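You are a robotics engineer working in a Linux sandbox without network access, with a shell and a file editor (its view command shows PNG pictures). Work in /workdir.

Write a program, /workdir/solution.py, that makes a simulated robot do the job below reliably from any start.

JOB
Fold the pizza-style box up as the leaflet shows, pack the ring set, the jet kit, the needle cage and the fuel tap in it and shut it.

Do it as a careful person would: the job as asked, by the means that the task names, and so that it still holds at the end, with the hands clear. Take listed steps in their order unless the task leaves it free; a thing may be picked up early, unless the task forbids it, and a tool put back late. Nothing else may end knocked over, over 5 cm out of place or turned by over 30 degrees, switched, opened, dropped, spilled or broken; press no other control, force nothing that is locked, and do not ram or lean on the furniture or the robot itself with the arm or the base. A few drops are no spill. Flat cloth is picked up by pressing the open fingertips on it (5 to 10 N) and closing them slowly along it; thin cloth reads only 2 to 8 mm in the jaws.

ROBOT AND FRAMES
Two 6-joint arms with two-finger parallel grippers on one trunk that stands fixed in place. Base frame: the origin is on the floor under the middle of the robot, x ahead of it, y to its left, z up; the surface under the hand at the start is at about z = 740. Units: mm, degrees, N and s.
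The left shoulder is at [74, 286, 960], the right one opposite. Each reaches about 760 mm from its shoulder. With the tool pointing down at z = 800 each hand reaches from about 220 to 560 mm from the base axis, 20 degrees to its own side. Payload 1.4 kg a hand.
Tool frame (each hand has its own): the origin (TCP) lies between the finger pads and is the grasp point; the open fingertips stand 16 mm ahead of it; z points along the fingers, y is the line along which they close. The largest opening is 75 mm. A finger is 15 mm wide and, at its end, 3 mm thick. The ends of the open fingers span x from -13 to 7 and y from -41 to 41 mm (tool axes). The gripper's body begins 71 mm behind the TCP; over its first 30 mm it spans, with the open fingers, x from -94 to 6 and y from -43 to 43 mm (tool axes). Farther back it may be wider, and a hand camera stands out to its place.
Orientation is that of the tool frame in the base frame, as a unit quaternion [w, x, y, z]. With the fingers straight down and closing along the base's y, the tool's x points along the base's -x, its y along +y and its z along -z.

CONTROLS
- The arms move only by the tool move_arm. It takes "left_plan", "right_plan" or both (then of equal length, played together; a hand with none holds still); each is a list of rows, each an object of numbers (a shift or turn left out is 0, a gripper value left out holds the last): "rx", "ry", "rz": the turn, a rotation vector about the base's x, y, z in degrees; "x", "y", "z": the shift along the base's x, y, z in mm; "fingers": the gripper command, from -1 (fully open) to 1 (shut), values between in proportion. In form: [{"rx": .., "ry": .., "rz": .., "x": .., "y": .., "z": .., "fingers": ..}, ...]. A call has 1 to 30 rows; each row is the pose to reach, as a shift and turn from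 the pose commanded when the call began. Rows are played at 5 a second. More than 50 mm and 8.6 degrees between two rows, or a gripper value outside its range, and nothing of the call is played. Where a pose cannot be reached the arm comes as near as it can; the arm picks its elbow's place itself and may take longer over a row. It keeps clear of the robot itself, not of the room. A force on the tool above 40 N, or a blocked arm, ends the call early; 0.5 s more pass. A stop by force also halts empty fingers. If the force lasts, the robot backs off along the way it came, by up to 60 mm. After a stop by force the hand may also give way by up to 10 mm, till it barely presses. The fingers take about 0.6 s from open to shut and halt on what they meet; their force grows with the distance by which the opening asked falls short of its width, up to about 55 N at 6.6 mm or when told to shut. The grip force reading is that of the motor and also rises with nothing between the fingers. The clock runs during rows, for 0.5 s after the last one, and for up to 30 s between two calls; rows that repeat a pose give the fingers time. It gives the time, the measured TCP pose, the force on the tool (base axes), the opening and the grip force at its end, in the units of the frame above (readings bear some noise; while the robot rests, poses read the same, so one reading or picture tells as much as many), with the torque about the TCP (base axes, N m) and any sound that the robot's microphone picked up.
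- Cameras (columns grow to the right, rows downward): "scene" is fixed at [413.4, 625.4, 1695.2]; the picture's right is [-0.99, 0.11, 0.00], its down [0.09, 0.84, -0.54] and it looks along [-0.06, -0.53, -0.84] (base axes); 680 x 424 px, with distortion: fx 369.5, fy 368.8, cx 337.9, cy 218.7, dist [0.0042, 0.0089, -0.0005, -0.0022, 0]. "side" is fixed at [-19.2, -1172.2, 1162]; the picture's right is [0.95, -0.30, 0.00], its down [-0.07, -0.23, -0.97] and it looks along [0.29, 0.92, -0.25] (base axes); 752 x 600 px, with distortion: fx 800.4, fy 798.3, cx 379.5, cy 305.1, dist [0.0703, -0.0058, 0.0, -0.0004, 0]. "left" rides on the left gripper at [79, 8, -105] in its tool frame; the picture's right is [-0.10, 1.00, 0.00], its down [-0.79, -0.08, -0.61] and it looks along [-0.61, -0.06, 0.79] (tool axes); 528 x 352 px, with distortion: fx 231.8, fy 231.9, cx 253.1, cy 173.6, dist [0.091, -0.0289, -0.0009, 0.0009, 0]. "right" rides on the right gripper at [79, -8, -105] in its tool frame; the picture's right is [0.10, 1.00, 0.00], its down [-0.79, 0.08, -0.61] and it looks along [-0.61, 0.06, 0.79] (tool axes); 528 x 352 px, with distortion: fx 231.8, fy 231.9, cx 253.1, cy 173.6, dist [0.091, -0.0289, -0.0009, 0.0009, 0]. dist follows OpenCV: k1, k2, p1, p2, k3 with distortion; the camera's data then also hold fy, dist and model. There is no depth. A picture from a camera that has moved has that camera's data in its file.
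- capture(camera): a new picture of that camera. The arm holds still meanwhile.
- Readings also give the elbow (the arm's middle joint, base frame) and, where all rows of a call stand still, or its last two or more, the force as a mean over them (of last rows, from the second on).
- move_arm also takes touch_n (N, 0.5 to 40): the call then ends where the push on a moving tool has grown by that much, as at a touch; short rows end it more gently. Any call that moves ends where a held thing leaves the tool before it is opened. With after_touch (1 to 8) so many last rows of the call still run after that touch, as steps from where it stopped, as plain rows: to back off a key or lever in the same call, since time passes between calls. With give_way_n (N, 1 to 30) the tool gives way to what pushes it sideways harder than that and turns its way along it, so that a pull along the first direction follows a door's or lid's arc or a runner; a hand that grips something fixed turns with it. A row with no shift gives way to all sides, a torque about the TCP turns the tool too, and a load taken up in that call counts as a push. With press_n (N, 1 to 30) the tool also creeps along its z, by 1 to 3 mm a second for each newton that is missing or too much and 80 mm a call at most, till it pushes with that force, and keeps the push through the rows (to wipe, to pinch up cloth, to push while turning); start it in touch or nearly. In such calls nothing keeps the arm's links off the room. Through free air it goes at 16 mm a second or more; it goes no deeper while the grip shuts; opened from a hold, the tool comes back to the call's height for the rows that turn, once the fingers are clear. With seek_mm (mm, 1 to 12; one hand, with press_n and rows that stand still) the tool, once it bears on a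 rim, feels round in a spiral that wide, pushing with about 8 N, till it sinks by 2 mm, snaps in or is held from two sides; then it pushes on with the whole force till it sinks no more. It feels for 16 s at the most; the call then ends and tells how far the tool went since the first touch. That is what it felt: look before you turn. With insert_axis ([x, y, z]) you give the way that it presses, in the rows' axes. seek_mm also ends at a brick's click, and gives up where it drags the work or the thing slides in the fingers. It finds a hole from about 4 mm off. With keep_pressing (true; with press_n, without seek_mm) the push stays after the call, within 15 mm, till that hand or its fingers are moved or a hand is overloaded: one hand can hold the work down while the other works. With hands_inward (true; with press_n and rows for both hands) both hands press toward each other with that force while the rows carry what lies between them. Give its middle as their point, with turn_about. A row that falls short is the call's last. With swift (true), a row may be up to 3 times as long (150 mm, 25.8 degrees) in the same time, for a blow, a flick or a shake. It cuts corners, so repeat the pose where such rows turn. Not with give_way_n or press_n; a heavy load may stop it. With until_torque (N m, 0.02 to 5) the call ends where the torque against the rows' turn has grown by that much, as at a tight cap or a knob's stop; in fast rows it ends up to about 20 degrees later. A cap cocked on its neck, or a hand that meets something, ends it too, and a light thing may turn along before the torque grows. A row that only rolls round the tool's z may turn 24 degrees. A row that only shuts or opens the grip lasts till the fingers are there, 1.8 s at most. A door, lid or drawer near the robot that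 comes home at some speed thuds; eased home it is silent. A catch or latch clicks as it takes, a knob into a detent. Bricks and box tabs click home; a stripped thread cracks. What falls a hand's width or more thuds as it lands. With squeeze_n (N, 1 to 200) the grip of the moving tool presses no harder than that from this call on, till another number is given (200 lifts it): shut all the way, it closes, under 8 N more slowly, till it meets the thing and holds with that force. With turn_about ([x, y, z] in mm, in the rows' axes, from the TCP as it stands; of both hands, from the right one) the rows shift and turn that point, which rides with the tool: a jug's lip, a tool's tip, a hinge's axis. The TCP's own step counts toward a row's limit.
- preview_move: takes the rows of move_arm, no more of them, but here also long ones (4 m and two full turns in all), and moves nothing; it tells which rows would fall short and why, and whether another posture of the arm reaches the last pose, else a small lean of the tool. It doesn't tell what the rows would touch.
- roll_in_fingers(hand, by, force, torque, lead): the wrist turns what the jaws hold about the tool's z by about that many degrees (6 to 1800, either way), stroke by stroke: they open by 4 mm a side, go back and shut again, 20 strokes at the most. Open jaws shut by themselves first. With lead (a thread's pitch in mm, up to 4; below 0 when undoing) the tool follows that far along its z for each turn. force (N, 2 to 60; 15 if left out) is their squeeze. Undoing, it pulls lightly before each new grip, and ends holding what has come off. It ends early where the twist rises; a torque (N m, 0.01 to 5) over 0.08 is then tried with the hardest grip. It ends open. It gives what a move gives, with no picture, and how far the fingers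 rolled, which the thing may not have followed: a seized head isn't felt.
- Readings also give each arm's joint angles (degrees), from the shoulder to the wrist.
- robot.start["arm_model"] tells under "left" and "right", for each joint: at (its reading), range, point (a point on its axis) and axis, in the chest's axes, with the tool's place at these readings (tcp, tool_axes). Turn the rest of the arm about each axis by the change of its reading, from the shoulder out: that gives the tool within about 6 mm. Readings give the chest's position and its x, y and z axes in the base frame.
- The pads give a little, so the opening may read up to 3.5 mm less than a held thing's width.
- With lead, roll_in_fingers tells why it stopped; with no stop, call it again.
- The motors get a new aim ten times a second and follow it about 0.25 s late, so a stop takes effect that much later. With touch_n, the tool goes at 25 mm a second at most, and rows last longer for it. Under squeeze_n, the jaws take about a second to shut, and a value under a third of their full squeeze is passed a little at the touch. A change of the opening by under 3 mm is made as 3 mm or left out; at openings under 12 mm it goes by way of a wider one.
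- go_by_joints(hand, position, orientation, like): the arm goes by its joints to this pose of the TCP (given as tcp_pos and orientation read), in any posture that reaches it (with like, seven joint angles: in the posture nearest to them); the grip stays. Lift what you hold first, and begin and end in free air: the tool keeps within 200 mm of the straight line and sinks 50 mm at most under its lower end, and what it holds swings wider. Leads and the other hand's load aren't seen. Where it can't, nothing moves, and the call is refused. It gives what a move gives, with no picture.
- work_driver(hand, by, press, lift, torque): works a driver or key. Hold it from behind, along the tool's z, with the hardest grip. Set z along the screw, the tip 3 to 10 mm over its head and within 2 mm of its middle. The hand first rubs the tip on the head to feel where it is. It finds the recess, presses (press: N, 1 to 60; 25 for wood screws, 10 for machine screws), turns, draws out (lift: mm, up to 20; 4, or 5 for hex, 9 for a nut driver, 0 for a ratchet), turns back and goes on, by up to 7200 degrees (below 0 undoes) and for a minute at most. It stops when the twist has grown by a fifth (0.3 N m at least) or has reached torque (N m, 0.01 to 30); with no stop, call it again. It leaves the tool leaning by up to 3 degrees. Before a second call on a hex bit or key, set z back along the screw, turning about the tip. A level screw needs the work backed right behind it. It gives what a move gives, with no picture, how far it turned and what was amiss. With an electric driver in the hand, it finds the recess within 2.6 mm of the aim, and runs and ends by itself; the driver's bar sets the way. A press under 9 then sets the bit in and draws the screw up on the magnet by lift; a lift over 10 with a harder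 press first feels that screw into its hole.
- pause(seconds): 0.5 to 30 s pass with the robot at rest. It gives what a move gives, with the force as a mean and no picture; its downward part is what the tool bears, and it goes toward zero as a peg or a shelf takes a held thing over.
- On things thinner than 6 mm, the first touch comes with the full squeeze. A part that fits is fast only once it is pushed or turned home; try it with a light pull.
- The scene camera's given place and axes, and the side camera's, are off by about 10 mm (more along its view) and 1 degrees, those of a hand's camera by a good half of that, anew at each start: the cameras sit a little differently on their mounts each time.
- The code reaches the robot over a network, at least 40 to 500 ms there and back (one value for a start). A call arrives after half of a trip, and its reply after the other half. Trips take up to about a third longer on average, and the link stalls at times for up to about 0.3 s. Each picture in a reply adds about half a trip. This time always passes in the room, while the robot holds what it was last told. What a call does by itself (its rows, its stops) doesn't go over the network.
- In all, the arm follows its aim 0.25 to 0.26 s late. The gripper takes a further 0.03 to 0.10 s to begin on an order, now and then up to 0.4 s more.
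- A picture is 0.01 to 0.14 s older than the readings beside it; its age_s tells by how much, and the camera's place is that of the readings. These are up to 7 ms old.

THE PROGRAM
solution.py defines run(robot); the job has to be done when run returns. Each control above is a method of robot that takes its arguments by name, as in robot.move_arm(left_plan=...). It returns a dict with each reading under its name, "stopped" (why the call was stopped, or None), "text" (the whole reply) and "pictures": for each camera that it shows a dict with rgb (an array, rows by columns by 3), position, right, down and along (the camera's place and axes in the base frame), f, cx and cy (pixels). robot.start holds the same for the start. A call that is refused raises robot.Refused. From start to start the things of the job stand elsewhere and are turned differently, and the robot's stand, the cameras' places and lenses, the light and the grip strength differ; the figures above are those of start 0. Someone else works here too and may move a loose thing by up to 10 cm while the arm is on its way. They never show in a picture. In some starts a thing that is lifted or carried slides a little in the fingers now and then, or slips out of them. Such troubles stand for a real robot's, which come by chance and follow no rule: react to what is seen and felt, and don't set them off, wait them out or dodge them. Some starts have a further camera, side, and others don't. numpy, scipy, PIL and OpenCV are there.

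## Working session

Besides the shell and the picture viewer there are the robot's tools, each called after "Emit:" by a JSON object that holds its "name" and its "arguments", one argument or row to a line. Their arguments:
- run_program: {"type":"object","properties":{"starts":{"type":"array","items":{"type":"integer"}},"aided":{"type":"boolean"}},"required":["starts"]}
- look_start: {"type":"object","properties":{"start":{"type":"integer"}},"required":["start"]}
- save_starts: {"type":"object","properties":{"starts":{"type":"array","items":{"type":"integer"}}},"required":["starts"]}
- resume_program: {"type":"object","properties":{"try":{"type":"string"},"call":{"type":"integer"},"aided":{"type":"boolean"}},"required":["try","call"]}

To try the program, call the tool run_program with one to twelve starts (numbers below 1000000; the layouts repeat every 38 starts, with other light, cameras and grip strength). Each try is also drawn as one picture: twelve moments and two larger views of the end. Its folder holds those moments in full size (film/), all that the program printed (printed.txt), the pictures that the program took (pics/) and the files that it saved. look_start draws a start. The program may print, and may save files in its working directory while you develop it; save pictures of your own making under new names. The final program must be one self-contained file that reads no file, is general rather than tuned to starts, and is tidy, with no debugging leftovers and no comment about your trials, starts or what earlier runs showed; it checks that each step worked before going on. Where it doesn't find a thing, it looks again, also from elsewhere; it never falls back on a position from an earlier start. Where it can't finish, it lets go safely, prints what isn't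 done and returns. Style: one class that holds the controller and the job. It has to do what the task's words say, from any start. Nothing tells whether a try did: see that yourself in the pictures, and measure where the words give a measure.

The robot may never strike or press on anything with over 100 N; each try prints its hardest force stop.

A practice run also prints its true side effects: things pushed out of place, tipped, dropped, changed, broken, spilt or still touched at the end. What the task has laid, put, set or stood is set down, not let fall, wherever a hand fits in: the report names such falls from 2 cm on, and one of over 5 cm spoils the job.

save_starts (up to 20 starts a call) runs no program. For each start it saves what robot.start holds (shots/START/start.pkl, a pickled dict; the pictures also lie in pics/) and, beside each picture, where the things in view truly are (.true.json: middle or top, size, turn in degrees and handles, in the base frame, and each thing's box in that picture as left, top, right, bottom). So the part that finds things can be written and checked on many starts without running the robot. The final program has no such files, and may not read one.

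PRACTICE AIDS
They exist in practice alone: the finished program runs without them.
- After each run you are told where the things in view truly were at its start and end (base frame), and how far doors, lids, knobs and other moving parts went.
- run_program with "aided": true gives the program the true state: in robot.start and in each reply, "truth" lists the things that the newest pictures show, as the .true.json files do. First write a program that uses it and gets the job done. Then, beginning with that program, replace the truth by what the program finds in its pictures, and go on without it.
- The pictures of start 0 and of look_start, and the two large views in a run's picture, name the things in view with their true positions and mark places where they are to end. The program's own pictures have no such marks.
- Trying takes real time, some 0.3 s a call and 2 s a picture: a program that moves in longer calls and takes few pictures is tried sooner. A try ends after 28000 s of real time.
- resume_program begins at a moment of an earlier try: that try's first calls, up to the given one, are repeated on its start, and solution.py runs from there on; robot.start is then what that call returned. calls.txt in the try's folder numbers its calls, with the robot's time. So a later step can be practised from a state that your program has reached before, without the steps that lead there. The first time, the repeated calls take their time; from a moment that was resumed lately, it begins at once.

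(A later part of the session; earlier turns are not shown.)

Emit:
{"name": "run_program", "arguments": {
  "starts": [52,54,55,94,57,59,60,61,100,63,64,65],
  "aided": true
}}

```text
start 52: the program ran to its end; ended at 872 s after 398 calls; force stops 0; side effects: none; picture: runs/078_start52/film.png
truly, at the start (base frame, mm): pizza-style box middle [413.0, 124.0, 741.0], turned -19.0 degrees; ring set middle [322.0, -136.0, 749.0], turned -153.0 degrees; pizza-style box inside top [414.0, 126.0, 743.0], turned -19.0 degrees; jet kit middle [599.0, -5.0, 750.0], turned -8.0 degrees; needle cage middle [470.0, -144.0, 750.0], turned 176.0 degrees; fuel tap middle [597.0, -176.0, 750.0], turned 47.0 degrees; pizza-style box left side middle [308.0, 160.0, 741.0], turned to 0.0 degrees (shut 90.0, open 0.0); pizza-style box left front ear middle [270.0, 49.0, 741.0], turned to -0.0 degrees (shut 90.0, open 0.0); pizza-style box front wall middle [376.0, 14.0, 741.0], turned to -0.0 degrees (shut 90.0, open 0.0); pizza-style box wall top middle [367.0, -12.0, 741.0], turned to -0.0 degrees (shut 90.0, open 0.0); pizza-style box inner wall middle [358.0, -38.0, 741.0], turned to 0.0 degrees (shut 90.0, open 0.0); pizza-style box left back ear middle [345.0, 269.0, 741.0], turned to 0.0 degrees (shut 90.0, open 0.0); pizza-style box back wall middle [451.0, 234.0, 741.0], turned to -0.0 degrees (shut 90.0, open 0.0); pizza-style box right side middle [518.0, 88.0, 741.0], turned to 0.0 degrees (shut 90.0, open 0.0); pizza-style box right front ear middle [480.0, -23.0, 741.0], turned to -0.0 degrees (shut 90.0, open 0.0); pizza-style box right back ear middle [555.0, 198.0, 741.0], turned to 0.0 degrees (shut 90.0, open 0.0)
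truly, at the end (base frame, mm): pizza-style box middle [377.0, 15.0, 741.0], turned -6.0 degrees; ring set middle [353.0, 62.0, 752.0], turned 174.0 degrees; pizza-style box inside top [377.0, 17.0, 743.0], turned -6.0 degrees; jet kit middle [419.0, 43.0, 753.0], turned 83.0 degrees; needle cage middle [408.0, -25.0, 753.0], turned -97.0 degrees; fuel tap middle [339.0, -15.0, 753.0], turned 81.0 degrees; pizza-style box left back ear middle [328.0, 109.0, 766.0], turned to 89.4 degrees (shut 90.0, open 0.0); pizza-style box back wall middle [387.0, 107.0, 766.0], turned to 87.3 degrees (shut 90.0, open 0.0); pizza-style box wall top middle [367.0, -73.0, 791.0], turned to 90.1 degrees (shut 90.0, open 0.0); pizza-style box front wall middle [366.0, -76.0, 766.0], turned to 89.4 degrees (shut 90.0, open 0.0); pizza-style box left front ear middle [309.0, -66.0, 766.0], turned to 89.6 degrees (shut 90.0, open 0.0); pizza-style box lid flap middle [367.0, -65.0, 776.0], turned to 88.4 degrees (shut 90.0, open 0.0); pizza-style box inner wall middle [367.0, -69.0, 766.0], turned to 89.0 degrees (shut 90.0, open 0.0); pizza-style box right front ear middle [424.0, -79.0, 766.0], turned to 89.6 degrees (shut 90.0, open 0.0); pizza-style box right back ear middle [445.0, 96.0, 766.0], turned to 89.4 degrees (shut 90.0, open 0.0); pizza-style box left lid wing middle [295.0, 28.0, 774.0], turned to 87.8 degrees (shut 90.0, open 0.0)
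truly, parts that move: pizza-style box left side turns from 90 (shut) to 0 (open) degrees: 0 at the start, 0 to 137.2 on the way, 89.2 at the end; pizza-style box left front ear turns from 90 (shut) to 0 (open) degrees: -0 at the start, -5.2 to 142.5 on the way, 89.6 at the end; pizza-style box front wall turns from 90 (shut) to 0 (open) degrees: -0 at the start, -0.2 to 90.7 on the way, 89.4 at the end; pizza-style box wall top turns from 90 (shut) to 0 (open) degrees: -0 at the start, -0.1 to 92.3 on the way, 90.1 at the end; pizza-style box inner wall turns from 90 (shut) to 0 (open) degrees: 0 at the start, -0.2 to 125.4 on the way, 89 at the end; pizza-style box left back ear turns from 90 (shut) to 0 (open) degrees: 0 at the start, -5.2 to 165.7 on the way, 89.4 at the end; pizza-style box back wall turns from 90 (shut) to 0 (open) degrees: -0 at the start, -1 to 90.5 on the way, 87.3 at the end; pizza-style box right side turns from 90 (shut) to 0 (open) degrees: 0 at the start, 0 to 141.2 on the way, 89.6 at the end

start 54: the program ran to its end; ended at 738 s after 299 calls; force stops 0; side effects: none; picture: runs/078_start54/film.png
truly, at the start (base frame, mm): pizza-style box middle [309.0, 118.0, 741.0], turned 40.0 degrees; ring set middle [272.0, -141.0, 749.0], turned 168.0 degrees; pizza-style box inside top [308.0, 119.0, 743.0], turned 40.0 degrees; jet kit middle [284.0, -355.0, 750.0], turned 127.0 degrees; needle cage middle [275.0, -236.0, 750.0], turned 4.0 degrees; fuel tap middle [474.0, -296.0, 750.0], turned -39.0 degrees; pizza-style box left front ear middle [298.0, -43.0, 741.0], turned to -0.0 degrees (shut 90.0, open 0.0); pizza-style box left side middle [223.0, 47.0, 741.0], turned to 0.0 degrees (shut 90.0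, open 0.0); pizza-style box front wall middle [383.0, 28.0, 741.0], turned to -0.0 degrees (shut 90.0, open 0.0); pizza-style box wall top middle [401.0, 7.0, 741.0], turned to -0.0 degrees (shut 90.0, open 0.0); pizza-style box inner wall middle [418.0, -14.0, 741.0], turned to -0.0 degrees (shut 90.0, open 0.0); pizza-style box left back ear middle [150.0, 136.0, 741.0], turned to 0.0 degrees (shut 90.0, open 0.0); pizza-style box back wall middle [235.0, 207.0, 741.0], turned to -0.0 degrees (shut 90.0, open 0.0); pizza-style box right front ear middle [469.0, 98.0, 741.0], turned to -0.0 degrees (shut 90.0, open 0.0); pizza-style box right side middle [394.0, 189.0, 741.0], turned to -0.0 degrees (shut 90.0, open 0.0); pizza-style box right back ear middle [321.0, 278.0, 741.0], turned to 0.0 degrees (shut 90.0, open 0.0)
truly, at the end (base frame, mm): pizza-style box middle [384.0, 97.0, 742.0], turned -2.0 degrees; ring set middle [480.0, -435.0, 749.0], turned 73.0 degrees; pizza-style box inside top [384.0, 98.0, 743.0], turned -2.0 degrees; jet kit middle [329.0, -428.0, 750.0], turned 155.0 degrees; needle cage middle [257.0, -419.0, 750.0], turned -31.0 degrees; fuel tap middle [405.0, -415.0, 750.0], turned -17.0 degrees; pizza-style box left lid wing middle [309.0, 330.0, 761.0], turned to 88.6 degrees (shut 90.0, open 0.0); pizza-style box lid flap middle [394.0, 413.0, 761.0], turned to 82.9 degrees (shut 90.0, open 0.0); pizza-style box lid middle [391.0, 324.0, 741.0], turned to 0.0 degrees (shut 90.0, open 0.0); pizza-style box left back ear middle [328.0, 187.0, 766.0], turned to 89.8 degrees (shut 90.0, open 0.0); pizza-style box right lid wing middle [493.0, 324.0, 742.0], turned to 0.6 degrees (shut 90.0, open 0.0); pizza-style box back wall middle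 [388.0, 213.0, 742.0], turned to -0.1 degrees (shut 90.0, open 0.0); pizza-style box right back ear middle [446.0, 184.0, 766.0], turned to 87.3 degrees (shut 90.0, open 0.0); pizza-style box left side middle [297.0, 99.0, 766.0], turned to 89.2 degrees (shut 90.0, open 0.0); leaflet middle [621.0, 237.0, 873.0], turned -88.0 degrees; pizza-style box right side middle [471.0, 94.0, 766.0], turned to 89.3 degrees (shut 90.0, open 0.0)
truly, parts that move: pizza-style box left front ear turns from 90 (shut) to 0 (open) degrees: -0 at the start, -4.5 to 143.1 on the way, 89.6 at the end; pizza-style box left side turns from 90 (shut) to 0 (open) degrees: 0 at the start, 0 to 136.8 on the way, 89.2 at the end; pizza-style box front wall turns from 90 (shut) to 0 (open) degrees: -0 at the start, -1.1 to 91.5 on the way, 89.4 at the end; pizza-style box wall top turns from 90 (shut) to 0 (open) degrees: -0 at the start, -0 to 92 on the way, 89.9 at the end; pizza-style box inner wall turns from 90 (shut) to 0 (open) degrees: -0 at the start, -0.2 to 125.1 on the way, 89.3 at the end; pizza-style box left back ear turns from 90 (shut) to 0 (open) degrees: 0 at the start, -4.5 to 166.4 on the way, 89.8 at the end; pizza-style box back wall turns from 90 (shut) to 0 (open) degrees: -0 at the start, -1.2 to 0.2 on the way, -0.1 at the end; pizza-style box right front ear turns from 90 (shut) to 0 (open) degrees: -0 at the start, -10.7 to 143.2 on the way, 89.6 at the end

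start 55: the program ran to its end; ended at 898 s after 426 calls; force stops 2, the hardest at 40 N; side effects: none; picture: runs/078_start55/film.png
truly, at the start (base frame, mm): pizza-style box middle [491.0, 259.0, 741.0], turned 25.0 degrees; ring set middle [432.0, -230.0, 749.0], turned 70.0 degrees; pizza-style box inside top [490.0, 261.0, 743.0], turned 25.0 degrees; jet kit middle [654.0, -24.0, 750.0], turned -87.0 degrees; needle cage middle [405.0, -73.0, 750.0], turned 97.0 degrees; fuel tap middle [551.0, -5.0, 750.0], turned -23.0 degrees; pizza-style box left side middle [390.0, 212.0, 741.0], turned to 0.0 degrees (shut 90.0, open 0.0); pizza-style box left front ear middle [440.0, 106.0, 741.0], turned to -0.0 degrees (shut 90.0, open 0.0); pizza-style box left back ear middle [341.0, 317.0, 741.0], turned to 0.0 degrees (shut 90.0, open 0.0); pizza-style box front wall middle [540.0, 154.0, 741.0], turned to -0.0 degrees (shut 90.0, open 0.0); pizza-style box wall top middle [552.0, 129.0, 741.0], turned to -0.0 degrees (shut 90.0, open 0.0); pizza-style box back wall middle [441.0, 364.0, 741.0], turned to -0.0 degrees (shut 90.0, open 0.0); pizza-style box inner wall middle [564.0, 104.0, 741.0], turned to 0.0 degrees (shut 90.0, open 0.0); pizza-style box left lid wing middle [301.0, 425.0, 741.0], turned to 0.0 degrees (shut 90.0, open 0.0); pizza-style box lid middle [394.0, 465.0, 741.0], turned to -0.0 degrees (shut 90.0, open 0.0); pizza-style box right side middle [591.0, 307.0, 741.0], turned to 0.0 degrees (shut 90.0, open 0.0)
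truly, at the end (base frame, mm): pizza-style box middle [391.0, 11.0, 741.0], turned -6.0 degrees; ring set middle [366.0, 54.0, 752.0], turned 83.0 degrees; pizza-style box inside top [391.0, 13.0, 743.0], turned -6.0 degrees; jet kit middle [433.0, 47.0, 753.0], turned -97.0 degrees; needle cage middle [425.0, -26.0, 753.0], turned 84.0 degrees; fuel tap middle [354.0, -18.0, 753.0], turned 84.0 degrees; pizza-style box left back ear middle [341.0, 104.0, 766.0], turned to 90.0 degrees (shut 90.0, open 0.0); pizza-style box wall top middle [382.0, -77.0, 791.0], turned to 90.0 degrees (shut 90.0, open 0.0); pizza-style box front wall middle [382.0, -81.0, 766.0], turned to 89.4 degrees (shut 90.0, open 0.0); pizza-style box left front ear middle [325.0, -71.0, 766.0], turned to 89.6 degrees (shut 90.0, open 0.0); pizza-style box back wall middle [400.0, 102.0, 766.0], turned to 90.5 degrees (shut 90.0, open 0.0); pizza-style box inner wall middle [382.0, -73.0, 766.0], turned to 89.2 degrees (shut 90.0, open 0.0); pizza-style box lid flap middle [383.0, -70.0, 764.0], turned to 88.6 degrees (shut 90.0, open 0.0); pizza-style box right front ear middle [439.0, -83.0, 766.0], turned to 89.6 degrees (shut 90.0, open 0.0); pizza-style box right back ear middle [458.0, 93.0, 766.0], turned to 90.0 degrees (shut 90.0, open 0.0); pizza-style box left lid wing middle [309.0, 21.0, 768.0], turned to 87.9 degrees (shut 90.0, open 0.0)
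truly, parts that move: pizza-style box left side turns from 90 (shut) to 0 (open) degrees: 0 at the start, 0 to 136.3 on the way, 89.6 at the end; pizza-style box left front ear turns from 90 (shut) to 0 (open) degrees: -0 at the start, -2.7 to 142.4 on the way, 89.6 at the end; pizza-style box left back ear turns from 90 (shut) to 0 (open) degrees: 0 at the start, -2.7 to 164.8 on the way, 90 at the end; pizza-style box front wall turns from 90 (shut) to 0 (open) degrees: -0 at the start, -0.3 to 90.7 on the way, 89.4 at the end; pizza-style box wall top turns from 90 (shut) to 0 (open) degrees: -0 at the start, -0 to 92 on the way, 90 at the end; pizza-style box back wall turns from 90 (shut) to 0 (open) degrees: -0 at the start, -1 to 90.5 on the way, 90.5 at the end; pizza-style box inner wall turns from 90 (shut) to 0 (open) degrees: 0 at the start, -0.1 to 125 on the way, 89.2 at the end; pizza-style box left lid wing turns from 90 (shut) to 0 (open) degrees: 0 at the start, 0 to 160.9 on the way, 87.9 at the end

start 94: the program ran to its end; ended at 983 s after 390 calls; force stops 1, the hardest at 40 N; side effects: none; picture: runs/078_start94/film.png
truly, at the start (base frame, mm): pizza-style box middle [388.0, 170.0, 741.0], turned -5.0 degrees; ring set middle [293.0, -86.0, 749.0], turned 9.0 degrees; pizza-style box inside top [388.0, 171.0, 743.0], turned -5.0 degrees; jet kit middle [458.0, -331.0, 750.0], turned -95.0 degrees; needle cage middle [497.0, -252.0, 750.0], turned 159.0 degrees; fuel tap middle [385.0, -175.0, 750.0], turned 54.0 degrees; pizza-style box left front ear middle [267.0, 62.0, 741.0], turned to -0.0 degrees (shut 90.0, open 0.0); pizza-style box front wall middle [378.0, 54.0, 741.0], turned to -0.0 degrees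 (shut 90.0, open 0.0); pizza-style box wall top middle [375.0, 26.0, 741.0], turned to -0.0 degrees (shut 90.0, open 0.0); pizza-style box left side middle [277.0, 179.0, 741.0], turned to 0.0 degrees (shut 90.0, open 0.0); pizza-style box inner wall middle [373.0, -1.0, 741.0], turned to 0.0 degrees (shut 90.0, open 0.0); pizza-style box right front ear middle [488.0, 43.0, 741.0], turned to -0.0 degrees (shut 90.0, open 0.0); pizza-style box right side middle [498.0, 160.0, 741.0], turned to 0.0 degrees (shut 90.0, open 0.0); pizza-style box left back ear middle [287.0, 294.0, 741.0], turned to 0.0 degrees (shut 90.0, open 0.0); pizza-style box back wall middle [398.0, 285.0, 741.0], turned to -0.0 degrees (shut 90.0, open 0.0); pizza-style box right back ear middle [508.0, 275.0, 741.0], turned to 0.0 degrees (shut 90.0, open 0.0)
truly, at the end (base frame, mm): pizza-style box middle [383.0, 5.0, 741.0], turned -8.0 degrees; ring set middle [357.0, 49.0, 752.0], turned -8.0 degrees; fuel tap middle [345.0, -22.0, 753.0], turned 82.0 degrees; pizza-style box left back ear middle [336.0, 100.0, 766.0], turned to 89.4 degrees (shut 90.0, open 0.0); pizza-style box back wall middle [395.0, 97.0, 766.0], turned to 87.3 degrees (shut 90.0, open 0.0); pizza-style box wall top middle [371.0, -83.0, 791.0], turned to 88.5 degrees (shut 90.0, open 0.0); pizza-style box front wall middle [371.0, -86.0, 766.0], turned to 89.4 degrees (shut 90.0, open 0.0); pizza-style box left front ear middle [314.0, -75.0, 766.0], turned to 89.6 degrees (shut 90.0, open 0.0); pizza-style box inner wall middle [371.0, -79.0, 767.0], turned to 90.7 degrees (shut 90.0, open 0.0); pizza-style box lid flap middle [372.0, -75.0, 775.0], turned to 88.2 degrees (shut 90.0, open 0.0); pizza-style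 box right front ear middle [428.0, -90.0, 766.0], turned to 89.6 degrees (shut 90.0, open 0.0); pizza-style box right back ear middle [453.0, 85.0, 766.0], turned to 89.4 degrees (shut 90.0, open 0.0); pizza-style box left lid wing middle [301.0, 19.0, 774.0], turned to 88.1 degrees (shut 90.0, open 0.0); leaflet middle [699.0, 273.0, 873.0], turned -108.0 degrees; pizza-style box lid middle [384.0, 12.0, 793.0], turned to 91.2 degrees (shut 90.0, open 0.0); pizza-style box left side middle [297.0, 16.0, 766.0], turned to 89.6 degrees (shut 90.0, open 0.0)
truly, parts that move: pizza-style box left front ear turns from 90 (shut) to 0 (open) degrees: -0 at the start, -8.2 to 142.6 on the way, 89.6 at the end; pizza-style box front wall turns from 90 (shut) to 0 (open) degrees: -0 at the start, -0.2 to 90.7 on the way, 89.4 at the end; pizza-style box wall top turns from 90 (shut) to 0 (open) degrees: -0 at the start, -0.1 to 91.6 on the way, 88.5 at the end; pizza-style box left side turns from 90 (shut) to 0 (open) degrees: 0 at the start, 0 to 138.7 on the way, 89.6 at the end; pizza-style box inner wall turns from 90 (shut) to 0 (open) degrees: 0 at the start, -0.1 to 123.7 on the way, 90.7 at the end; pizza-style box right front ear turns from 90 (shut) to 0 (open) degrees: -0 at the start, -3.3 to 142.7 on the way, 89.6 at the end; pizza-style box right side turns from 90 (shut) to 0 (open) degrees: 0 at the start, 0 to 134.3 on the way, 89.6 at the end; pizza-style box left back ear turns from 90 (shut) to 0 (open) degrees: 0 at the start, -8.2 to 165.6 on the way, 89.4 at the end

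start 57: the program ran to its end; ended at 1100 s after 489 calls; force stops 2, the hardest at 40 N; side effects: none; picture: runs/078_start57/film.png
truly, at the start (base frame, mm): pizza-style box middle [433.0, 132.0, 741.0], turned 27.0 degrees; ring set middle [395.0, -134.0, 749.0], turned -128.0 degrees; pizza-style box inside top [433.0, 134.0, 743.0], turned 27.0 degrees; jet kit middle [422.0, -251.0, 750.0], turned 83.0 degrees; needle cage middle [558.0, -88.0, 750.0], turned -138.0 degrees; fuel tap middle [326.0, -245.0, 750.0], turned 63.0 degrees; pizza-style box left side middle [334.0, 82.0, 741.0], turned to 0.0 degrees (shut 90.0, open 0.0); pizza-style box left back ear middle [282.0, 185.0, 741.0], turned to 0.0 degrees (shut 90.0, open 0.0); pizza-style box left front ear middle [388.0, -23.0, 741.0], turned to -0.0 degrees (shut 90.0, open 0.0); pizza-style box back wall middle [380.0, 236.0, 741.0], turned to -0.0 degrees (shut 90.0, open 0.0); pizza-style box left lid wing middle [238.0, 291.0, 741.0], turned to 0.0 degrees (shut 90.0, open 0.0); pizza-style box front wall middle [486.0, 29.0, 741.0], turned to -0.0 degrees (shut 90.0, open 0.0); pizza-style box wall top middle [499.0, 4.0, 741.0], turned to -0.0 degrees (shut 90.0, open 0.0); pizza-style box inner wall middle [512.0, -20.0, 741.0], turned to 0.0 degrees (shut 90.0, open 0.0); pizza-style box lid middle [330.0, 335.0, 741.0], turned to 0.0 degrees (shut 90.0, open 0.0); pizza-style box right side middle [532.0, 183.0, 741.0], turned to 0.0 degrees (shut 90.0, open 0.0)
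truly, at the end (base frame, mm): pizza-style box middle [381.0, 16.0, 741.0], turned -8.0 degrees; ring set middle [356.0, 58.0, 752.0], turned -98.0 degrees; pizza-style box inside top [381.0, 18.0, 743.0], turned -8.0 degrees; jet kit middle [421.0, 44.0, 753.0], turned 82.0 degrees; needle cage middle [411.0, -26.0, 753.0], turned -98.0 degrees; fuel tap middle [343.0, -9.0, 753.0], turned 82.0 degrees; pizza-style box left back ear middle [334.0, 111.0, 766.0], turned to 90.8 degrees (shut 90.0, open 0.0); pizza-style box back wall middle [393.0, 107.0, 766.0], turned to 90.4 degrees (shut 90.0, open 0.0); pizza-style box wall top middle [369.0, -71.0, 791.0], turned to 87.3 degrees (shut 90.0, open 0.0); pizza-style box front wall middle [369.0, -75.0, 766.0], turned to 89.4 degrees (shut 90.0, open 0.0); pizza-style box left front ear middle [312.0, -64.0, 766.0], turned to 89.6 degrees (shut 90.0, open 0.0); pizza-style box inner wall middle [370.0, -68.0, 767.0], turned to 91.8 degrees (shut 90.0, open 0.0); pizza-style box right back ear middle [451.0, 96.0, 766.0], turned to 89.9 degrees (shut 90.0, open 0.0); pizza-style box right front ear middle [426.0, -79.0, 766.0], turned to 89.6 degrees (shut 90.0, open 0.0); pizza-style box lid flap middle [370.0, -64.0, 764.0], turned to 88.6 degrees (shut 90.0, open 0.0); pizza-style box left lid wing middle [299.0, 29.0, 768.0], turned to 87.9 degrees (shut 90.0, open 0.0)
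truly, parts that move: pizza-style box left side turns from 90 (shut) to 0 (open) degrees: 0 at the start, 0 to 140 on the way, 89.6 at the end; pizza-style box left back ear turns from 90 (shut) to 0 (open) degrees: 0 at the start, -10.9 to 165.2 on the way, 90.8 at the end; pizza-style box left front ear turns from 90 (shut) to 0 (open) degrees: -0 at the start, -10.9 to 143.3 on the way, 89.6 at the end; pizza-style box back wall turns from 90 (shut) to 0 (open) degrees: -0 at the start, -0.8 to 90.5 on the way, 90.4 at the end; pizza-style box left lid wing turns from 90 (shut) to 0 (open) degrees: 0 at the start, 0 to 162.8 on the way, 87.9 at the end; pizza-style box front wall turns from 90 (shut) to 0 (open) degrees: -0 at the start, -0.2 to 91.3 on the way, 89.4 at the end; pizza-style box wall top turns from 90 (shut) to 0 (open) degrees: -0 at the start, -0.5 to 91.8 on the way, 87.3 at the end; pizza-style box inner wall turns from 90 (shut) to 0 (open) degrees: 0 at the start, -0.1 to 124.4 on the way, 91.8 at the end

start 59: the program ran to its end; ended at 892 s after 411 calls; force stops 1, the hardest at 40 N; side effects: none; picture: runs/078_start59/film.png
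truly, at the start (base frame, mm): pizza-style box middle [453.0, 88.0, 741.0], turned 12.0 degrees; ring set middle [415.0, -310.0, 749.0], turned -178.0 degrees; pizza-style box inside top [453.0, 89.0, 743.0], turned 12.0 degrees; jet kit middle [517.0, -365.0, 750.0], turned -152.0 degrees; needle cage middle [547.0, -222.0, 750.0], turned -173.0 degrees; fuel tap middle [711.0, -259.0, 750.0], turned -169.0 degrees; pizza-style box left side middle [345.0, 64.0, 741.0], turned to 0.0 degrees (shut 90.0, open 0.0); pizza-style box left back ear middle [320.0, 177.0, 741.0], turned to 0.0 degrees (shut 90.0, open 0.0); pizza-style box left front ear middle [370.0, -51.0, 741.0], turned to -0.0 degrees (shut 90.0, open 0.0); pizza-style box back wall middle [428.0, 201.0, 741.0], turned to -0.0 degrees (shut 90.0, open 0.0); pizza-style box front wall middle [478.0, -26.0, 741.0], turned to -0.0 degrees (shut 90.0, open 0.0); pizza-style box wall top middle [484.0, -53.0, 741.0], turned to -0.0 degrees (shut 90.0, open 0.0); pizza-style box left lid wing middle [305.0, 291.0, 741.0], turned to 0.0 degrees (shut 90.0, open 0.0); pizza-style box inner wall middle [490.0, -80.0, 741.0], turned to 0.0 degrees (shut 90.0, open 0.0); pizza-style box right side middle [562.0, 112.0, 741.0], turned to 0.0 degrees (shut 90.0, open 0.0); pizza-style box lid middle [404.0, 310.0, 741.0], turned to 0.0 degrees (shut 90.0, open 0.0)
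truly, at the end (base frame, mm): pizza-style box middle [379.0, 21.0, 741.0], turned -6.0 degrees; ring set middle [353.0, 68.0, 752.0], turned 174.0 degrees; pizza-style box inside top [379.0, 23.0, 743.0], turned -6.0 degrees; jet kit middle [422.0, 52.0, 753.0], turned -96.0 degrees; needle cage middle [410.0, -15.0, 753.0], turned -98.0 degrees; fuel tap middle [340.0, -6.0, 753.0], turned -96.0 degrees; pizza-style box left back ear middle [330.0, 115.0, 766.0], turned to 89.6 degrees (shut 90.0, open 0.0); pizza-style box back wall middle [389.0, 112.0, 766.0], turned to 89.4 degrees (shut 90.0, open 0.0); pizza-style box wall top middle [369.0, -67.0, 791.0], turned to 88.9 degrees (shut 90.0, open 0.0); pizza-style box front wall middle [368.0, -70.0, 766.0], turned to 89.4 degrees (shut 90.0, open 0.0); pizza-style box left front ear middle [312.0, -61.0, 766.0], turned to 89.6 degrees (shut 90.0, open 0.0); pizza-style box inner wall middle [369.0, -63.0, 766.0], turned to 90.2 degrees (shut 90.0, open 0.0); pizza-style box right back ear middle [447.0, 102.0, 766.0], turned to 89.6 degrees (shut 90.0, open 0.0); pizza-style box lid flap middle [369.0, -60.0, 767.0], turned to 88.5 degrees (shut 90.0, open 0.0); pizza-style box right front ear middle [426.0, -73.0, 766.0], turned to 89.6 degrees (shut 90.0, open 0.0); pizza-style box left lid wing middle [297.0, 33.0, 770.0], turned to 87.8 degrees (shut 90.0, open 0.0)
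truly, parts that move: pizza-style box left side turns from 90 (shut) to 0 (open) degrees: 0 at the start, 0 to 137.9 on the way, 89.6 at the end; pizza-style box left back ear turns from 90 (shut) to 0 (open) degrees: 0 at the start, -6.6 to 165.9 on the way, 89.6 at the end; pizza-style box left front ear turns from 90 (shut) to 0 (open) degrees: -0 at the start, -6.6 to 142.9 on the way, 89.6 at the end; pizza-style box back wall turns from 90 (shut) to 0 (open) degrees: -0 at the start, -1.3 to 90.6 on the way, 89.4 at the end; pizza-style box front wall turns from 90 (shut) to 0 (open) degrees: -0 at the start, -0.3 to 90.7 on the way, 89.4 at the end; pizza-style box wall top turns from 90 (shut) to 0 (open) degrees: -0 at the start, -0.1 to 91.4 on the way, 88.9 at the end; pizza-style box left lid wing turns from 90 (shut) to 0 (open) degrees: 0 at the start, 0 to 161.8 on the way, 87.8 at the end; pizza-style box inner wall turns from 90 (shut) to 0 (open) degrees: 0 at the start, -0.1 to 124.4 on the way, 90.2 at the end

start 60: the program ran to its end; ended at 898 s after 403 calls; force stops 1, the hardest at 40 N; side effects: none; picture: runs/078_start60/film.png
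truly, at the start (base frame, mm): pizza-style box middle [352.0, 84.0, 741.0], turned -9.0 degrees; ring set middle [278.0, -266.0, 749.0], turned 68.0 degrees; pizza-style box inside top [353.0, 86.0, 743.0], turned -9.0 degrees; jet kit middle [369.0, -171.0, 750.0], turned 162.0 degrees; needle cage middle [487.0, -108.0, 750.0], turned 75.0 degrees; fuel tap middle [364.0, -267.0, 750.0], turned 72.0 degrees; pizza-style box left side middle [242.0, 101.0, 741.0], turned to 0.0 degrees (shut 90.0, open 0.0); pizza-style box left front ear middle [224.0, -15.0, 741.0], turned to -0.0 degrees (shut 90.0, open 0.0); pizza-style box front wall middle [334.0, -31.0, 741.0], turned to -0.0 degrees (shut 90.0, open 0.0); pizza-style box wall top middle [330.0, -58.0, 741.0], turned to -0.0 degrees (shut 90.0, open 0.0); pizza-style box inner wall middle [325.0, -85.0, 741.0], turned to 0.0 degrees (shut 90.0, open 0.0); pizza-style box left back ear middle [261.0, 216.0, 741.0], turned to 0.0 degrees (shut 90.0, open 0.0); pizza-style box back wall middle [371.0, 199.0, 741.0], turned to -0.0 degrees (shut 90.0, open 0.0); pizza-style box right side middle [462.0, 67.0, 741.0], turned to 0.0 degrees (shut 90.0, open 0.0); pizza-style box right front ear middle [443.0, -49.0, 741.0], turned to -0.0 degrees (shut 90.0, open 0.0); pizza-style box right back ear middle [480.0, 181.0, 741.0], turned to 0.0 degrees (shut 90.0, open 0.0)
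truly, at the end (base frame, mm): pizza-style box middle [383.0, 16.0, 741.0], turned -5.0 degrees; ring set middle [356.0, 60.0, 752.0], turned 84.0 degrees; pizza-style box inside top [383.0, 18.0, 743.0], turned -5.0 degrees; jet kit middle [426.0, 49.0, 753.0], turned -96.0 degrees; fuel tap middle [345.0, -13.0, 753.0], turned 84.0 degrees; pizza-style box left back ear middle [332.0, 110.0, 766.0], turned to 89.4 degrees (shut 90.0, open 0.0); pizza-style box back wall middle [391.0, 109.0, 766.0], turned to 87.2 degrees (shut 90.0, open 0.0); pizza-style box wall top middle [374.0, -72.0, 791.0], turned to 88.1 degrees (shut 90.0, open 0.0); pizza-style box front wall middle [374.0, -75.0, 766.0], turned to 89.4 degrees (shut 90.0, open 0.0); pizza-style box left front ear middle [317.0, -66.0, 766.0], turned to 89.6 degrees (shut 90.0, open 0.0); pizza-style box lid flap middle [375.0, -63.0, 777.0], turned to 88.7 degrees (shut 90.0, open 0.0); pizza-style box inner wall middle [375.0, -68.0, 767.0], turned to 91.0 degrees (shut 90.0, open 0.0); pizza-style box right front ear middle [432.0, -77.0, 766.0], turned to 89.6 degrees (shut 90.0, open 0.0); pizza-style box right back ear middle [450.0, 99.0, 766.0], turned to 89.4 degrees (shut 90.0, open 0.0); pizza-style box left lid wing middle [301.0, 27.0, 775.0], turned to 88.8 degrees (shut 90.0, open 0.0); pizza-style box lid middle [383.0, 24.0, 794.0], turned to 90.5 degrees (shut 90.0, open 0.0)
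truly, parts that move: pizza-style box left side turns from 90 (shut) to 0 (open) degrees: 0 at the start, 0 to 138 on the way, 89.1 at the end; pizza-style box left front ear turns from 90 (shut) to 0 (open) degrees: -0 at the start, -6.8 to 142.1 on the way, 89.6 at the end; pizza-style box front wall turns from 90 (shut) to 0 (open) degrees: -0 at the start, -0.2 to 92.9 on the way, 89.4 at the end; pizza-style box wall top turns from 90 (shut) to 0 (open) degrees: -0 at the start, -0 to 91.4 on the way, 88.1 at the end; pizza-style box inner wall turns from 90 (shut) to 0 (open) degrees: 0 at the start, 0 to 124.7 on the way, 91 at the end; pizza-style box left back ear turns from 90 (shut) to 0 (open) degrees: 0 at the start, -6.8 to 165.6 on the way, 89.4 at the end; pizza-style box back wall turns from 90 (shut) to 0 (open) degrees: -0 at the start, -0.9 to 90.5 on the way, 87.2 at the end; pizza-style box right side turns from 90 (shut) to 0 (open) degrees: 0 at the start, 0 to 140.7 on the way, 89.6 at the end

start 61: the program ran to its end; ended at 874 s after 412 calls; force stops 3, the hardest at 40 N; side effects: none; picture: runs/078_start61/film.png
truly, at the start (base frame, mm): pizza-style box middle [394.0, 290.0, 741.0], turned 26.0 degrees; ring set middle [323.0, 13.0, 749.0], turned 55.0 degrees; pizza-style box inside top [393.0, 291.0, 743.0], turned 26.0 degrees; jet kit middle [348.0, -144.0, 750.0], turned 69.0 degrees; needle cage middle [485.0, -44.0, 750.0], turned 136.0 degrees; fuel tap middle [398.0, -252.0, 750.0], turned 118.0 degrees; pizza-style box left front ear middle [344.0, 136.0, 741.0], turned to -0.0 degrees (shut 90.0, open 0.0); pizza-style box left side middle [293.0, 242.0, 741.0], turned to 0.0 degrees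 (shut 90.0, open 0.0); pizza-style box front wall middle [444.0, 185.0, 741.0], turned to -0.0 degrees (shut 90.0, open 0.0); pizza-style box wall top middle [456.0, 160.0, 741.0], turned to -0.0 degrees (shut 90.0, open 0.0); pizza-style box inner wall middle [468.0, 135.0, 741.0], turned to 0.0 degrees (shut 90.0, open 0.0); pizza-style box left back ear middle [244.0, 346.0, 741.0], turned to 0.0 degrees (shut 90.0, open 0.0); pizza-style box back wall middle [343.0, 395.0, 741.0], turned to -0.0 degrees (shut 90.0, open 0.0); pizza-style box right front ear middle [545.0, 232.0, 741.0], turned to -0.0 degrees (shut 90.0, open 0.0); pizza-style box right side middle [494.0, 338.0, 741.0], turned to 0.0 degrees (shut 90.0, open 0.0); pizza-style box left lid wing middle [203.0, 454.0, 741.0], turned to 0.0 degrees (shut 90.0, open 0.0)
truly, at the end (base frame, mm): pizza-style box middle [387.0, 16.0, 741.0], turned -7.0 degrees; ring set middle [364.0, 53.0, 752.0], turned 84.0 degrees; pizza-style box inside top [388.0, 18.0, 743.0], turned -7.0 degrees; jet kit middle [427.0, 41.0, 753.0], turned 82.0 degrees; needle cage middle [420.0, -25.0, 753.0], turned -98.0 degrees; pizza-style box left back ear middle [340.0, 112.0, 766.0], turned to 89.4 degrees (shut 90.0, open 0.0); pizza-style box back wall middle [399.0, 108.0, 766.0], turned to 87.2 degrees (shut 90.0, open 0.0); pizza-style box wall top middle [376.0, -72.0, 791.0], turned to 89.9 degrees (shut 90.0, open 0.0); pizza-style box front wall middle [376.0, -75.0, 766.0], turned to 89.4 degrees (shut 90.0, open 0.0); pizza-style box left front ear middle [319.0, -64.0, 766.0], turned to 89.6 degrees (shut 90.0, open 0.0); pizza-style box lid flap middle [377.0, -63.0, 777.0], turned to 88.6 degrees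 (shut 90.0, open 0.0); pizza-style box inner wall middle [377.0, -68.0, 766.0], turned to 89.3 degrees (shut 90.0, open 0.0); pizza-style box right front ear middle [433.0, -79.0, 766.0], turned to 89.6 degrees (shut 90.0, open 0.0); pizza-style box right back ear middle [458.0, 96.0, 766.0], turned to 89.4 degrees (shut 90.0, open 0.0); pizza-style box left lid wing middle [306.0, 30.0, 775.0], turned to 87.8 degrees (shut 90.0, open 0.0); pizza-style box left side middle [301.0, 27.0, 766.0], turned to 89.6 degrees (shut 90.0, open 0.0)
truly, parts that move: pizza-style box left front ear turns from 90 (shut) to 0 (open) degrees: -0 at the start, -2.2 to 142.4 on the way, 89.6 at the end; pizza-style box left side turns from 90 (shut) to 0 (open) degrees: 0 at the start, 0 to 135.6 on the way, 89.6 at the end; pizza-style box front wall turns from 90 (shut) to 0 (open) degrees: -0 at the start, -0.2 to 90.7 on the way, 89.4 at the end; pizza-style box wall top turns from 90 (shut) to 0 (open) degrees: -0 at the start, -0.1 to 92.5 on the way, 89.9 at the end; pizza-style box inner wall turns from 90 (shut) to 0 (open) degrees: 0 at the start, -0.1 to 124.7 on the way, 89.3 at the end; pizza-style box left back ear turns from 90 (shut) to 0 (open) degrees: 0 at the start, -2.2 to 164.9 on the way, 89.4 at the end; pizza-style box back wall turns from 90 (shut) to 0 (open) degrees: -0 at the start, -0.4 to 90.6 on the way, 87.2 at the end; pizza-style box right front ear turns from 90 (shut) to 0 (open) degrees: -0 at the start, -11.3 to 142.1 on the way, 89.6 at the end

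start 100: the program ran to its end; ended at 891 s after 392 calls; force stops 0; side effects: none; picture: runs/078_start100/film.png
truly, at the start (base frame, mm): pizza-style box middle [320.0, 168.0, 741.0], turned -1.0 degrees; ring set middle [318.0, -157.0, 749.0], turned 147.0 degrees; pizza-style box inside top [320.0, 170.0, 743.0], turned -1.0 degrees; jet kit middle [442.0, -137.0, 750.0], turned -17.0 degrees; needle cage middle [480.0, -52.0, 750.0], turned -112.0 degrees; fuel tap middle [471.0, -254.0, 750.0], turned -25.0 degrees; pizza-style box front wall middle [318.0, 52.0, 741.0], turned to -0.0 degrees (shut 90.0, open 0.0); pizza-style box wall top middle [318.0, 24.0, 741.0], turned to -0.0 degrees (shut 90.0, open 0.0); pizza-style box left side middle [208.0, 170.0, 741.0], turned to 0.0 degrees (shut 90.0, open 0.0); pizza-style box left front ear middle [207.0, 52.0, 741.0], turned to -0.0 degrees (shut 90.0, open 0.0); pizza-style box inner wall middle [318.0, -3.0, 741.0], turned to 0.0 degrees (shut 90.0, open 0.0); pizza-style box right side middle [431.0, 167.0, 741.0], turned to 0.0 degrees (shut 90.0, open 0.0); pizza-style box right front ear middle [429.0, 50.0, 741.0], turned to -0.0 degrees (shut 90.0, open 0.0); pizza-style box back wall middle [321.0, 285.0, 741.0], turned to -0.0 degrees (shut 90.0, open 0.0); pizza-style box left back ear middle [210.0, 285.0, 741.0], turned to 0.0 degrees (shut 90.0, open 0.0); pizza-style box right back ear middle [432.0, 283.0, 741.0], turned to 0.0 degrees (shut 90.0, open 0.0)
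truly, at the end (base frame, mm): pizza-style box middle [383.0, 28.0, 741.0], turned -4.0 degrees; ring set middle [356.0, 73.0, 752.0], turned 175.0 degrees; pizza-style box inside top [383.0, 30.0, 743.0], turned -4.0 degrees; jet kit middle [422.0, 58.0, 753.0], turned 86.0 degrees; needle cage middle [419.0, -12.0, 753.0], turned -94.0 degrees; fuel tap middle [347.0, 1.0, 753.0], turned 86.0 degrees; pizza-style box left back ear middle [330.0, 120.0, 766.0], turned to 90.1 degrees (shut 90.0, open 0.0); pizza-style box back wall middle [389.0, 121.0, 766.0], turned to 87.4 degrees (shut 90.0, open 0.0); pizza-style box wall top middle [376.0, -60.0, 791.0], turned to 88.4 degrees (shut 90.0, open 0.0); pizza-style box front wall middle [376.0, -63.0, 766.0], turned to 89.4 degrees (shut 90.0, open 0.0); pizza-style box left front ear middle [319.0, -56.0, 766.0], turned to 89.6 degrees (shut 90.0, open 0.0); pizza-style box inner wall middle [376.0, -56.0, 767.0], turned to 90.7 degrees (shut 90.0, open 0.0); pizza-style box lid flap middle [377.0, -52.0, 774.0], turned to 88.1 degrees (shut 90.0, open 0.0); pizza-style box right back ear middle [448.0, 112.0, 766.0], turned to 89.4 degrees (shut 90.0, open 0.0); pizza-style box right front ear middle [433.0, -64.0, 766.0], turned to 89.6 degrees (shut 90.0, open 0.0); pizza-style box left lid wing middle [301.0, 38.0, 773.0], turned to 89.0 degrees (shut 90.0, open 0.0)
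truly, parts that move: pizza-style box front wall turns from 90 (shut) to 0 (open) degrees: -0 at the start, -0.2 to 94 on the way, 89.4 at the end; pizza-style box wall top turns from 90 (shut) to 0 (open) degrees: -0 at the start, -0 to 90.4 on the way, 88.4 at the end; pizza-style box left side turns from 90 (shut) to 0 (open) degrees: 0 at the start, 0 to 136.3 on the way, 89.6 at the end; pizza-style box left front ear turns from 90 (shut) to 0 (open) degrees: -0 at the start, -3.5 to 142.3 on the way, 89.6 at the end; pizza-style box inner wall turns from 90 (shut) to 0 (open) degrees: 0 at the start, -0.3 to 125.9 on the way, 90.7 at the end; pizza-style box right side turns from 90 (shut) to 0 (open) degrees: 0 at the start, 0 to 133.8 on the way, 89.5 at the end; pizza-style box right front ear turns from 90 (shut) to 0 (open) degrees: -0 at the start, -0.9 to 142.6 on the way, 89.6 at the end; pizza-style box back wall turns from 90 (shut) to 0 (open) degrees: -0 at the start, -1.1 to 90.5 on the way, 87.4 at the end

start 63: the program ran to its end; ended at 919 s after 405 calls; force stops 0; side effects: none; picture: runs/078_start63/film.png
truly, at the start (base frame, mm): pizza-style box middle [414.0, 176.0, 741.0], turned 0.0 degrees; ring set middle [355.0, -169.0, 749.0], turned -61.0 degrees; pizza-style box inside top [414.0, 178.0, 743.0], turned 0.0 degrees; jet kit middle [374.0, -304.0, 750.0], turned 171.0 degrees; needle cage middle [468.0, -80.0, 750.0], turned 162.0 degrees; fuel tap middle [489.0, -255.0, 750.0], turned -147.0 degrees; pizza-style box left side middle [303.0, 176.0, 741.0], turned to 0.0 degrees (shut 90.0, open 0.0); pizza-style box left front ear middle [304.0, 58.0, 741.0], turned to -0.0 degrees (shut 90.0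, open 0.0); pizza-style box front wall middle [415.0, 60.0, 741.0], turned to -0.0 degrees (shut 90.0, open 0.0); pizza-style box wall top middle [415.0, 32.0, 741.0], turned to -0.0 degrees (shut 90.0, open 0.0); pizza-style box inner wall middle [415.0, 4.0, 741.0], turned to 0.0 degrees (shut 90.0, open 0.0); pizza-style box left back ear middle [303.0, 291.0, 741.0], turned to 0.0 degrees (shut 90.0, open 0.0); pizza-style box back wall middle [414.0, 292.0, 741.0], turned to -0.0 degrees (shut 90.0, open 0.0); pizza-style box right side middle [525.0, 176.0, 741.0], turned to 0.0 degrees (shut 90.0, open 0.0); pizza-style box right front ear middle [526.0, 59.0, 741.0], turned to -0.0 degrees (shut 90.0, open 0.0); pizza-style box right back ear middle [525.0, 292.0, 741.0], turned to 0.0 degrees (shut 90.0, open 0.0)
truly, at the end (base frame, mm): pizza-style box middle [381.0, 7.0, 741.0], turned -8.0 degrees; ring set middle [356.0, 53.0, 752.0], turned -8.0 degrees; pizza-style box inside top [381.0, 9.0, 743.0], turned -8.0 degrees; jet kit middle [423.0, 40.0, 753.0], turned -99.0 degrees; needle cage middle [415.0, -34.0, 753.0], turned -98.0 degrees; fuel tap middle [342.0, -20.0, 753.0], turned -98.0 degrees; pizza-style box left back ear middle [334.0, 103.0, 766.0], turned to 89.4 degrees (shut 90.0, open 0.0); pizza-style box back wall middle [393.0, 99.0, 766.0], turned to 87.2 degrees (shut 90.0, open 0.0); pizza-style box wall top middle [369.0, -81.0, 791.0], turned to 90.0 degrees (shut 90.0, open 0.0); pizza-style box front wall middle [368.0, -84.0, 766.0], turned to 89.4 degrees (shut 90.0, open 0.0); pizza-style box left front ear middle [312.0, -73.0, 766.0], turned to 89.6 degrees (shut 90.0, open 0.0); pizza-style box lid flap middle [370.0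, -72.0, 780.0], turned to 89.1 degrees (shut 90.0, open 0.0); pizza-style box right back ear middle [451.0, 87.0, 766.0], turned to 89.4 degrees (shut 90.0, open 0.0); pizza-style box inner wall middle [369.0, -77.0, 766.0], turned to 89.2 degrees (shut 90.0, open 0.0); pizza-style box right front ear middle [426.0, -89.0, 766.0], turned to 89.6 degrees (shut 90.0, open 0.0); pizza-style box left lid wing middle [299.0, 21.0, 776.0], turned to 87.8 degrees (shut 90.0, open 0.0)
truly, parts that move: pizza-style box left side turns from 90 (shut) to 0 (open) degrees: 0 at the start, 0 to 133.6 on the way, 89.6 at the end; pizza-style box left front ear turns from 90 (shut) to 0 (open) degrees: -0 at the start, -0.8 to 142.2 on the way, 89.6 at the end; pizza-style box front wall turns from 90 (shut) to 0 (open) degrees: -0 at the start, -0.4 to 90.7 on the way, 89.4 at the end; pizza-style box wall top turns from 90 (shut) to 0 (open) degrees: -0 at the start, -0.1 to 92.1 on the way, 90 at the end; pizza-style box inner wall turns from 90 (shut) to 0 (open) degrees: 0 at the start, 0 to 123.1 on the way, 89.2 at the end; pizza-style box left back ear turns from 90 (shut) to 0 (open) degrees: 0 at the start, -0.6 to 165.4 on the way, 89.4 at the end; pizza-style box back wall turns from 90 (shut) to 0 (open) degrees: -0 at the start, -1 to 90.5 on the way, 87.2 at the end; pizza-style box right side turns from 90 (shut) to 0 (open) degrees: 0 at the start, 0 to 133.6 on the way, 89.6 at the end

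start 64: the program ran to its end; ended at 912 s after 428 calls; force stops 4, the hardest at 40 N; side effects: none; picture: runs/078_start64/film.png
truly, at the start (base frame, mm): pizza-style box middle [336.0, 251.0, 741.0], turned -16.0 degrees; ring set middle [412.0, -114.0, 749.0], turned -97.0 degrees; pizza-style box inside top [336.0, 253.0, 743.0], turned -16.0 degrees; jet kit middle [360.0, -309.0, 750.0], turned -164.0 degrees; needle cage middle [279.0, -165.0, 750.0], turned 99.0 degrees; fuel tap middle [542.0, -193.0, 750.0], turned 89.0 degrees; pizza-style box front wall middle [304.0, 139.0, 741.0], turned to -0.0 degrees (shut 90.0, open 0.0); pizza-style box wall top middle [296.0, 113.0, 741.0], turned to -0.0 degrees (shut 90.0, open 0.0); pizza-style box inner wall middle [289.0, 86.0, 741.0], turned to 0.0 degrees (shut 90.0, open 0.0); pizza-style box right front ear middle [410.0, 108.0, 741.0], turned to -0.0 degrees (shut 90.0, open 0.0); pizza-style box left front ear middle [197.0, 169.0, 741.0], turned to -0.0 degrees (shut 90.0, open 0.0); pizza-style box right side middle [443.0, 221.0, 741.0], turned to 0.0 degrees (shut 90.0, open 0.0); pizza-style box left side middle [229.0, 282.0, 741.0], turned to 0.0 degrees (shut 90.0, open 0.0); pizza-style box back wall middle [368.0, 363.0, 741.0], turned to -0.0 degrees (shut 90.0, open 0.0); pizza-style box right back ear middle [474.0, 332.0, 741.0], turned to 0.0 degrees (shut 90.0, open 0.0); pizza-style box left back ear middle [261.0, 393.0, 741.0], turned to 0.0 degrees (shut 90.0, open 0.0)
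truly, at the end (base frame, mm): pizza-style box middle [378.0, 8.0, 741.0], turned -8.0 degrees; ring set middle [354.0, 53.0, 752.0], turned -8.0 degrees; pizza-style box inside top [378.0, 10.0, 743.0], turned -8.0 degrees; jet kit middle [420.0, 36.0, 753.0], turned -98.0 degrees; needle cage middle [409.0, -32.0, 753.0], turned 82.0 degrees; fuel tap middle [340.0, -20.0, 753.0], turned 82.0 degrees; pizza-style box left back ear middle [332.0, 104.0, 766.0], turned to 89.4 degrees (shut 90.0, open 0.0); pizza-style box back wall middle [391.0, 100.0, 766.0], turned to 87.2 degrees (shut 90.0, open 0.0); pizza-style box wall top middle [366.0, -80.0, 791.0], turned to 89.7 degrees (shut 90.0, open 0.0); pizza-style box front wall middle [365.0, -83.0, 766.0], turned to 89.4 degrees (shut 90.0, open 0.0); pizza-style box left front ear middle [309.0, -72.0, 766.0], turned to 89.6 degrees (shut 90.0, open 0.0); pizza-style box lid flap middle [367.0, -71.0, 778.0], turned to 88.7 degrees (shut 90.0, open 0.0); pizza-style box inner wall middle [366.0, -76.0, 766.0], turned to 89.4 degrees (shut 90.0, open 0.0); pizza-style box right back ear middle [449.0, 87.0, 766.0], turned to 89.4 degrees (shut 90.0, open 0.0); pizza-style box right front ear middle [423.0, -88.0, 766.0], turned to 89.6 degrees (shut 90.0, open 0.0); pizza-style box left lid wing middle [297.0, 23.0, 775.0], turned to 87.9 degrees (shut 90.0, open 0.0)
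truly, parts that move: pizza-style box front wall turns from 90 (shut) to 0 (open) degrees: -0 at the start, -0.2 to 90.7 on the way, 89.4 at the end; pizza-style box wall top turns from 90 (shut) to 0 (open) degrees: -0 at the start, -0.1 to 91.6 on the way, 89.7 at the end; pizza-style box inner wall turns from 90 (shut) to 0 (open) degrees: 0 at the start, -0.2 to 124.1 on the way, 89.4 at the end; pizza-style box right front ear turns from 90 (shut) to 0 (open) degrees: -0 at the start, -1.9 to 142.5 on the way, 89.6 at the end; pizza-style box left front ear turns from 90 (shut) to 0 (open) degrees: -0 at the start, -9.2 to 142.6 on the way, 89.6 at the end; pizza-style box right side turns from 90 (shut) to 0 (open) degrees: 0 at the start, 0 to 136.6 on the way, 89.6 at the end; pizza-style box left side turns from 90 (shut) to 0 (open) degrees: 0 at the start, 0 to 139.2 on the way, 89.6 at the end; pizza-style box back wall turns from 90 (shut) to 0 (open) degrees: -0 at the start, -0.8 to 90.5 on the way, 87.2 at the end

start 65: the program ran to its end; ended at 964 s after 422 calls; force stops 1, the hardest at 40 N; side effects: none; picture: runs/078_start65/film.png
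truly, at the start (base frame, mm): pizza-style box middle [443.0, 231.0, 741.0], turned 21.0 degrees; ring set middle [357.0, -229.0, 749.0], turned -23.0 degrees; pizza-style box inside top [442.0, 233.0, 743.0], turned 21.0 degrees; jet kit middle [413.0, -109.0, 750.0], turned -15.0 degrees; needle cage middle [390.0, -30.0, 750.0], turned -164.0 degrees; fuel tap middle [527.0, -161.0, 750.0], turned -135.0 degrees; pizza-style box left side middle [339.0, 190.0, 741.0], turned to 0.0 degrees (shut 90.0, open 0.0); pizza-style box left front ear middle [382.0, 81.0, 741.0], turned to -0.0 degrees (shut 90.0, open 0.0); pizza-style box left back ear middle [297.0, 298.0, 741.0], turned to 0.0 degrees (shut 90.0, open 0.0); pizza-style box front wall middle [485.0, 123.0, 741.0], turned to -0.0 degrees (shut 90.0, open 0.0); pizza-style box back wall middle [400.0, 339.0, 741.0], turned to -0.0 degrees (shut 90.0, open 0.0); pizza-style box wall top middle [495.0, 97.0, 741.0], turned to -0.0 degrees (shut 90.0, open 0.0); pizza-style box right side middle [546.0, 271.0, 741.0], turned to 0.0 degrees (shut 90.0, open 0.0); pizza-style box inner wall middle [505.0, 71.0, 741.0], turned to 0.0 degrees (shut 90.0, open 0.0); pizza-style box right front ear middle [589.0, 162.0, 741.0], turned to -0.0 degrees (shut 90.0, open 0.0); pizza-style box right back ear middle [504.0, 379.0, 741.0], turned to 0.0 degrees (shut 90.0, open 0.0)
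truly, at the end (base frame, mm): pizza-style box middle [367.0, -2.0, 741.0], turned -8.0 degrees; ring set middle [350.0, 54.0, 752.0], turned -98.0 degrees; pizza-style box inside top [368.0, 0.0, 743.0], turned -8.0 degrees; jet kit middle [409.0, 21.0, 753.0], turned 82.0 degrees; needle cage middle [399.0, -42.0, 753.0], turned -97.0 degrees; fuel tap middle [330.0, -31.0, 753.0], turned -98.0 degrees; pizza-style box left back ear middle [322.0, 94.0, 766.0], turned to 89.4 degrees (shut 90.0, open 0.0); pizza-style box wall top middle [355.0, -90.0, 791.0], turned to 89.7 degrees (shut 90.0, open 0.0); pizza-style box back wall middle [381.0, 90.0, 766.0], turned to 87.2 degrees (shut 90.0, open 0.0); pizza-style box front wall middle [354.0, -93.0, 766.0], turned to 89.4 degrees (shut 90.0, open 0.0); pizza-style box left front ear middle [298.0, -81.0, 766.0], turned to 89.6 degrees (shut 90.0, open 0.0); pizza-style box lid flap middle [356.0, -81.0, 778.0], turned to 88.7 degrees (shut 90.0, open 0.0); pizza-style box inner wall middle [355.0, -86.0, 766.0], turned to 89.5 degrees (shut 90.0, open 0.0); pizza-style box right front ear middle [411.0, -98.0, 766.0], turned to 89.6 degrees (shut 90.0, open 0.0); pizza-style box right back ear middle [439.0, 77.0, 766.0], turned to 89.4 degrees (shut 90.0, open 0.0); pizza-style box left lid wing middle [286.0, 13.0, 775.0], turned to 87.8 degrees (shut 90.0, open 0.0)
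truly, parts that move: pizza-style box left side turns from 90 (shut) to 0 (open) degrees: 0 at the start, 0 to 136.2 on the way, 89.5 at the end; pizza-style box left front ear turns from 90 (shut) to 0 (open) degrees: -0 at the start, -3.3 to 143.1 on the way, 89.6 at the end; pizza-style box left back ear turns from 90 (shut) to 0 (open) degrees: 0 at the start, -3.3 to 165.8 on the way, 89.4 at the end; pizza-style box front wall turns from 90 (shut) to 0 (open) degrees: -0 at the start, -0.2 to 90.7 on the way, 89.4 at the end; pizza-style box back wall turns from 90 (shut) to 0 (open) degrees: -0 at the start, -0.7 to 90.6 on the way, 87.2 at the end; pizza-style box wall top turns from 90 (shut) to 0 (open) degrees: -0 at the start, -0 to 92.5 on the way, 89.7 at the end; pizza-style box right side turns from 90 (shut) to 0 (open) degrees: 0 at the start, 0 to 140.3 on the way, 89.6 at the end; pizza-style box inner wall turns from 90 (shut) to 0 (open) degrees: 0 at the start, -0.1 to 124.4 on the way, 89.5 at the end
```

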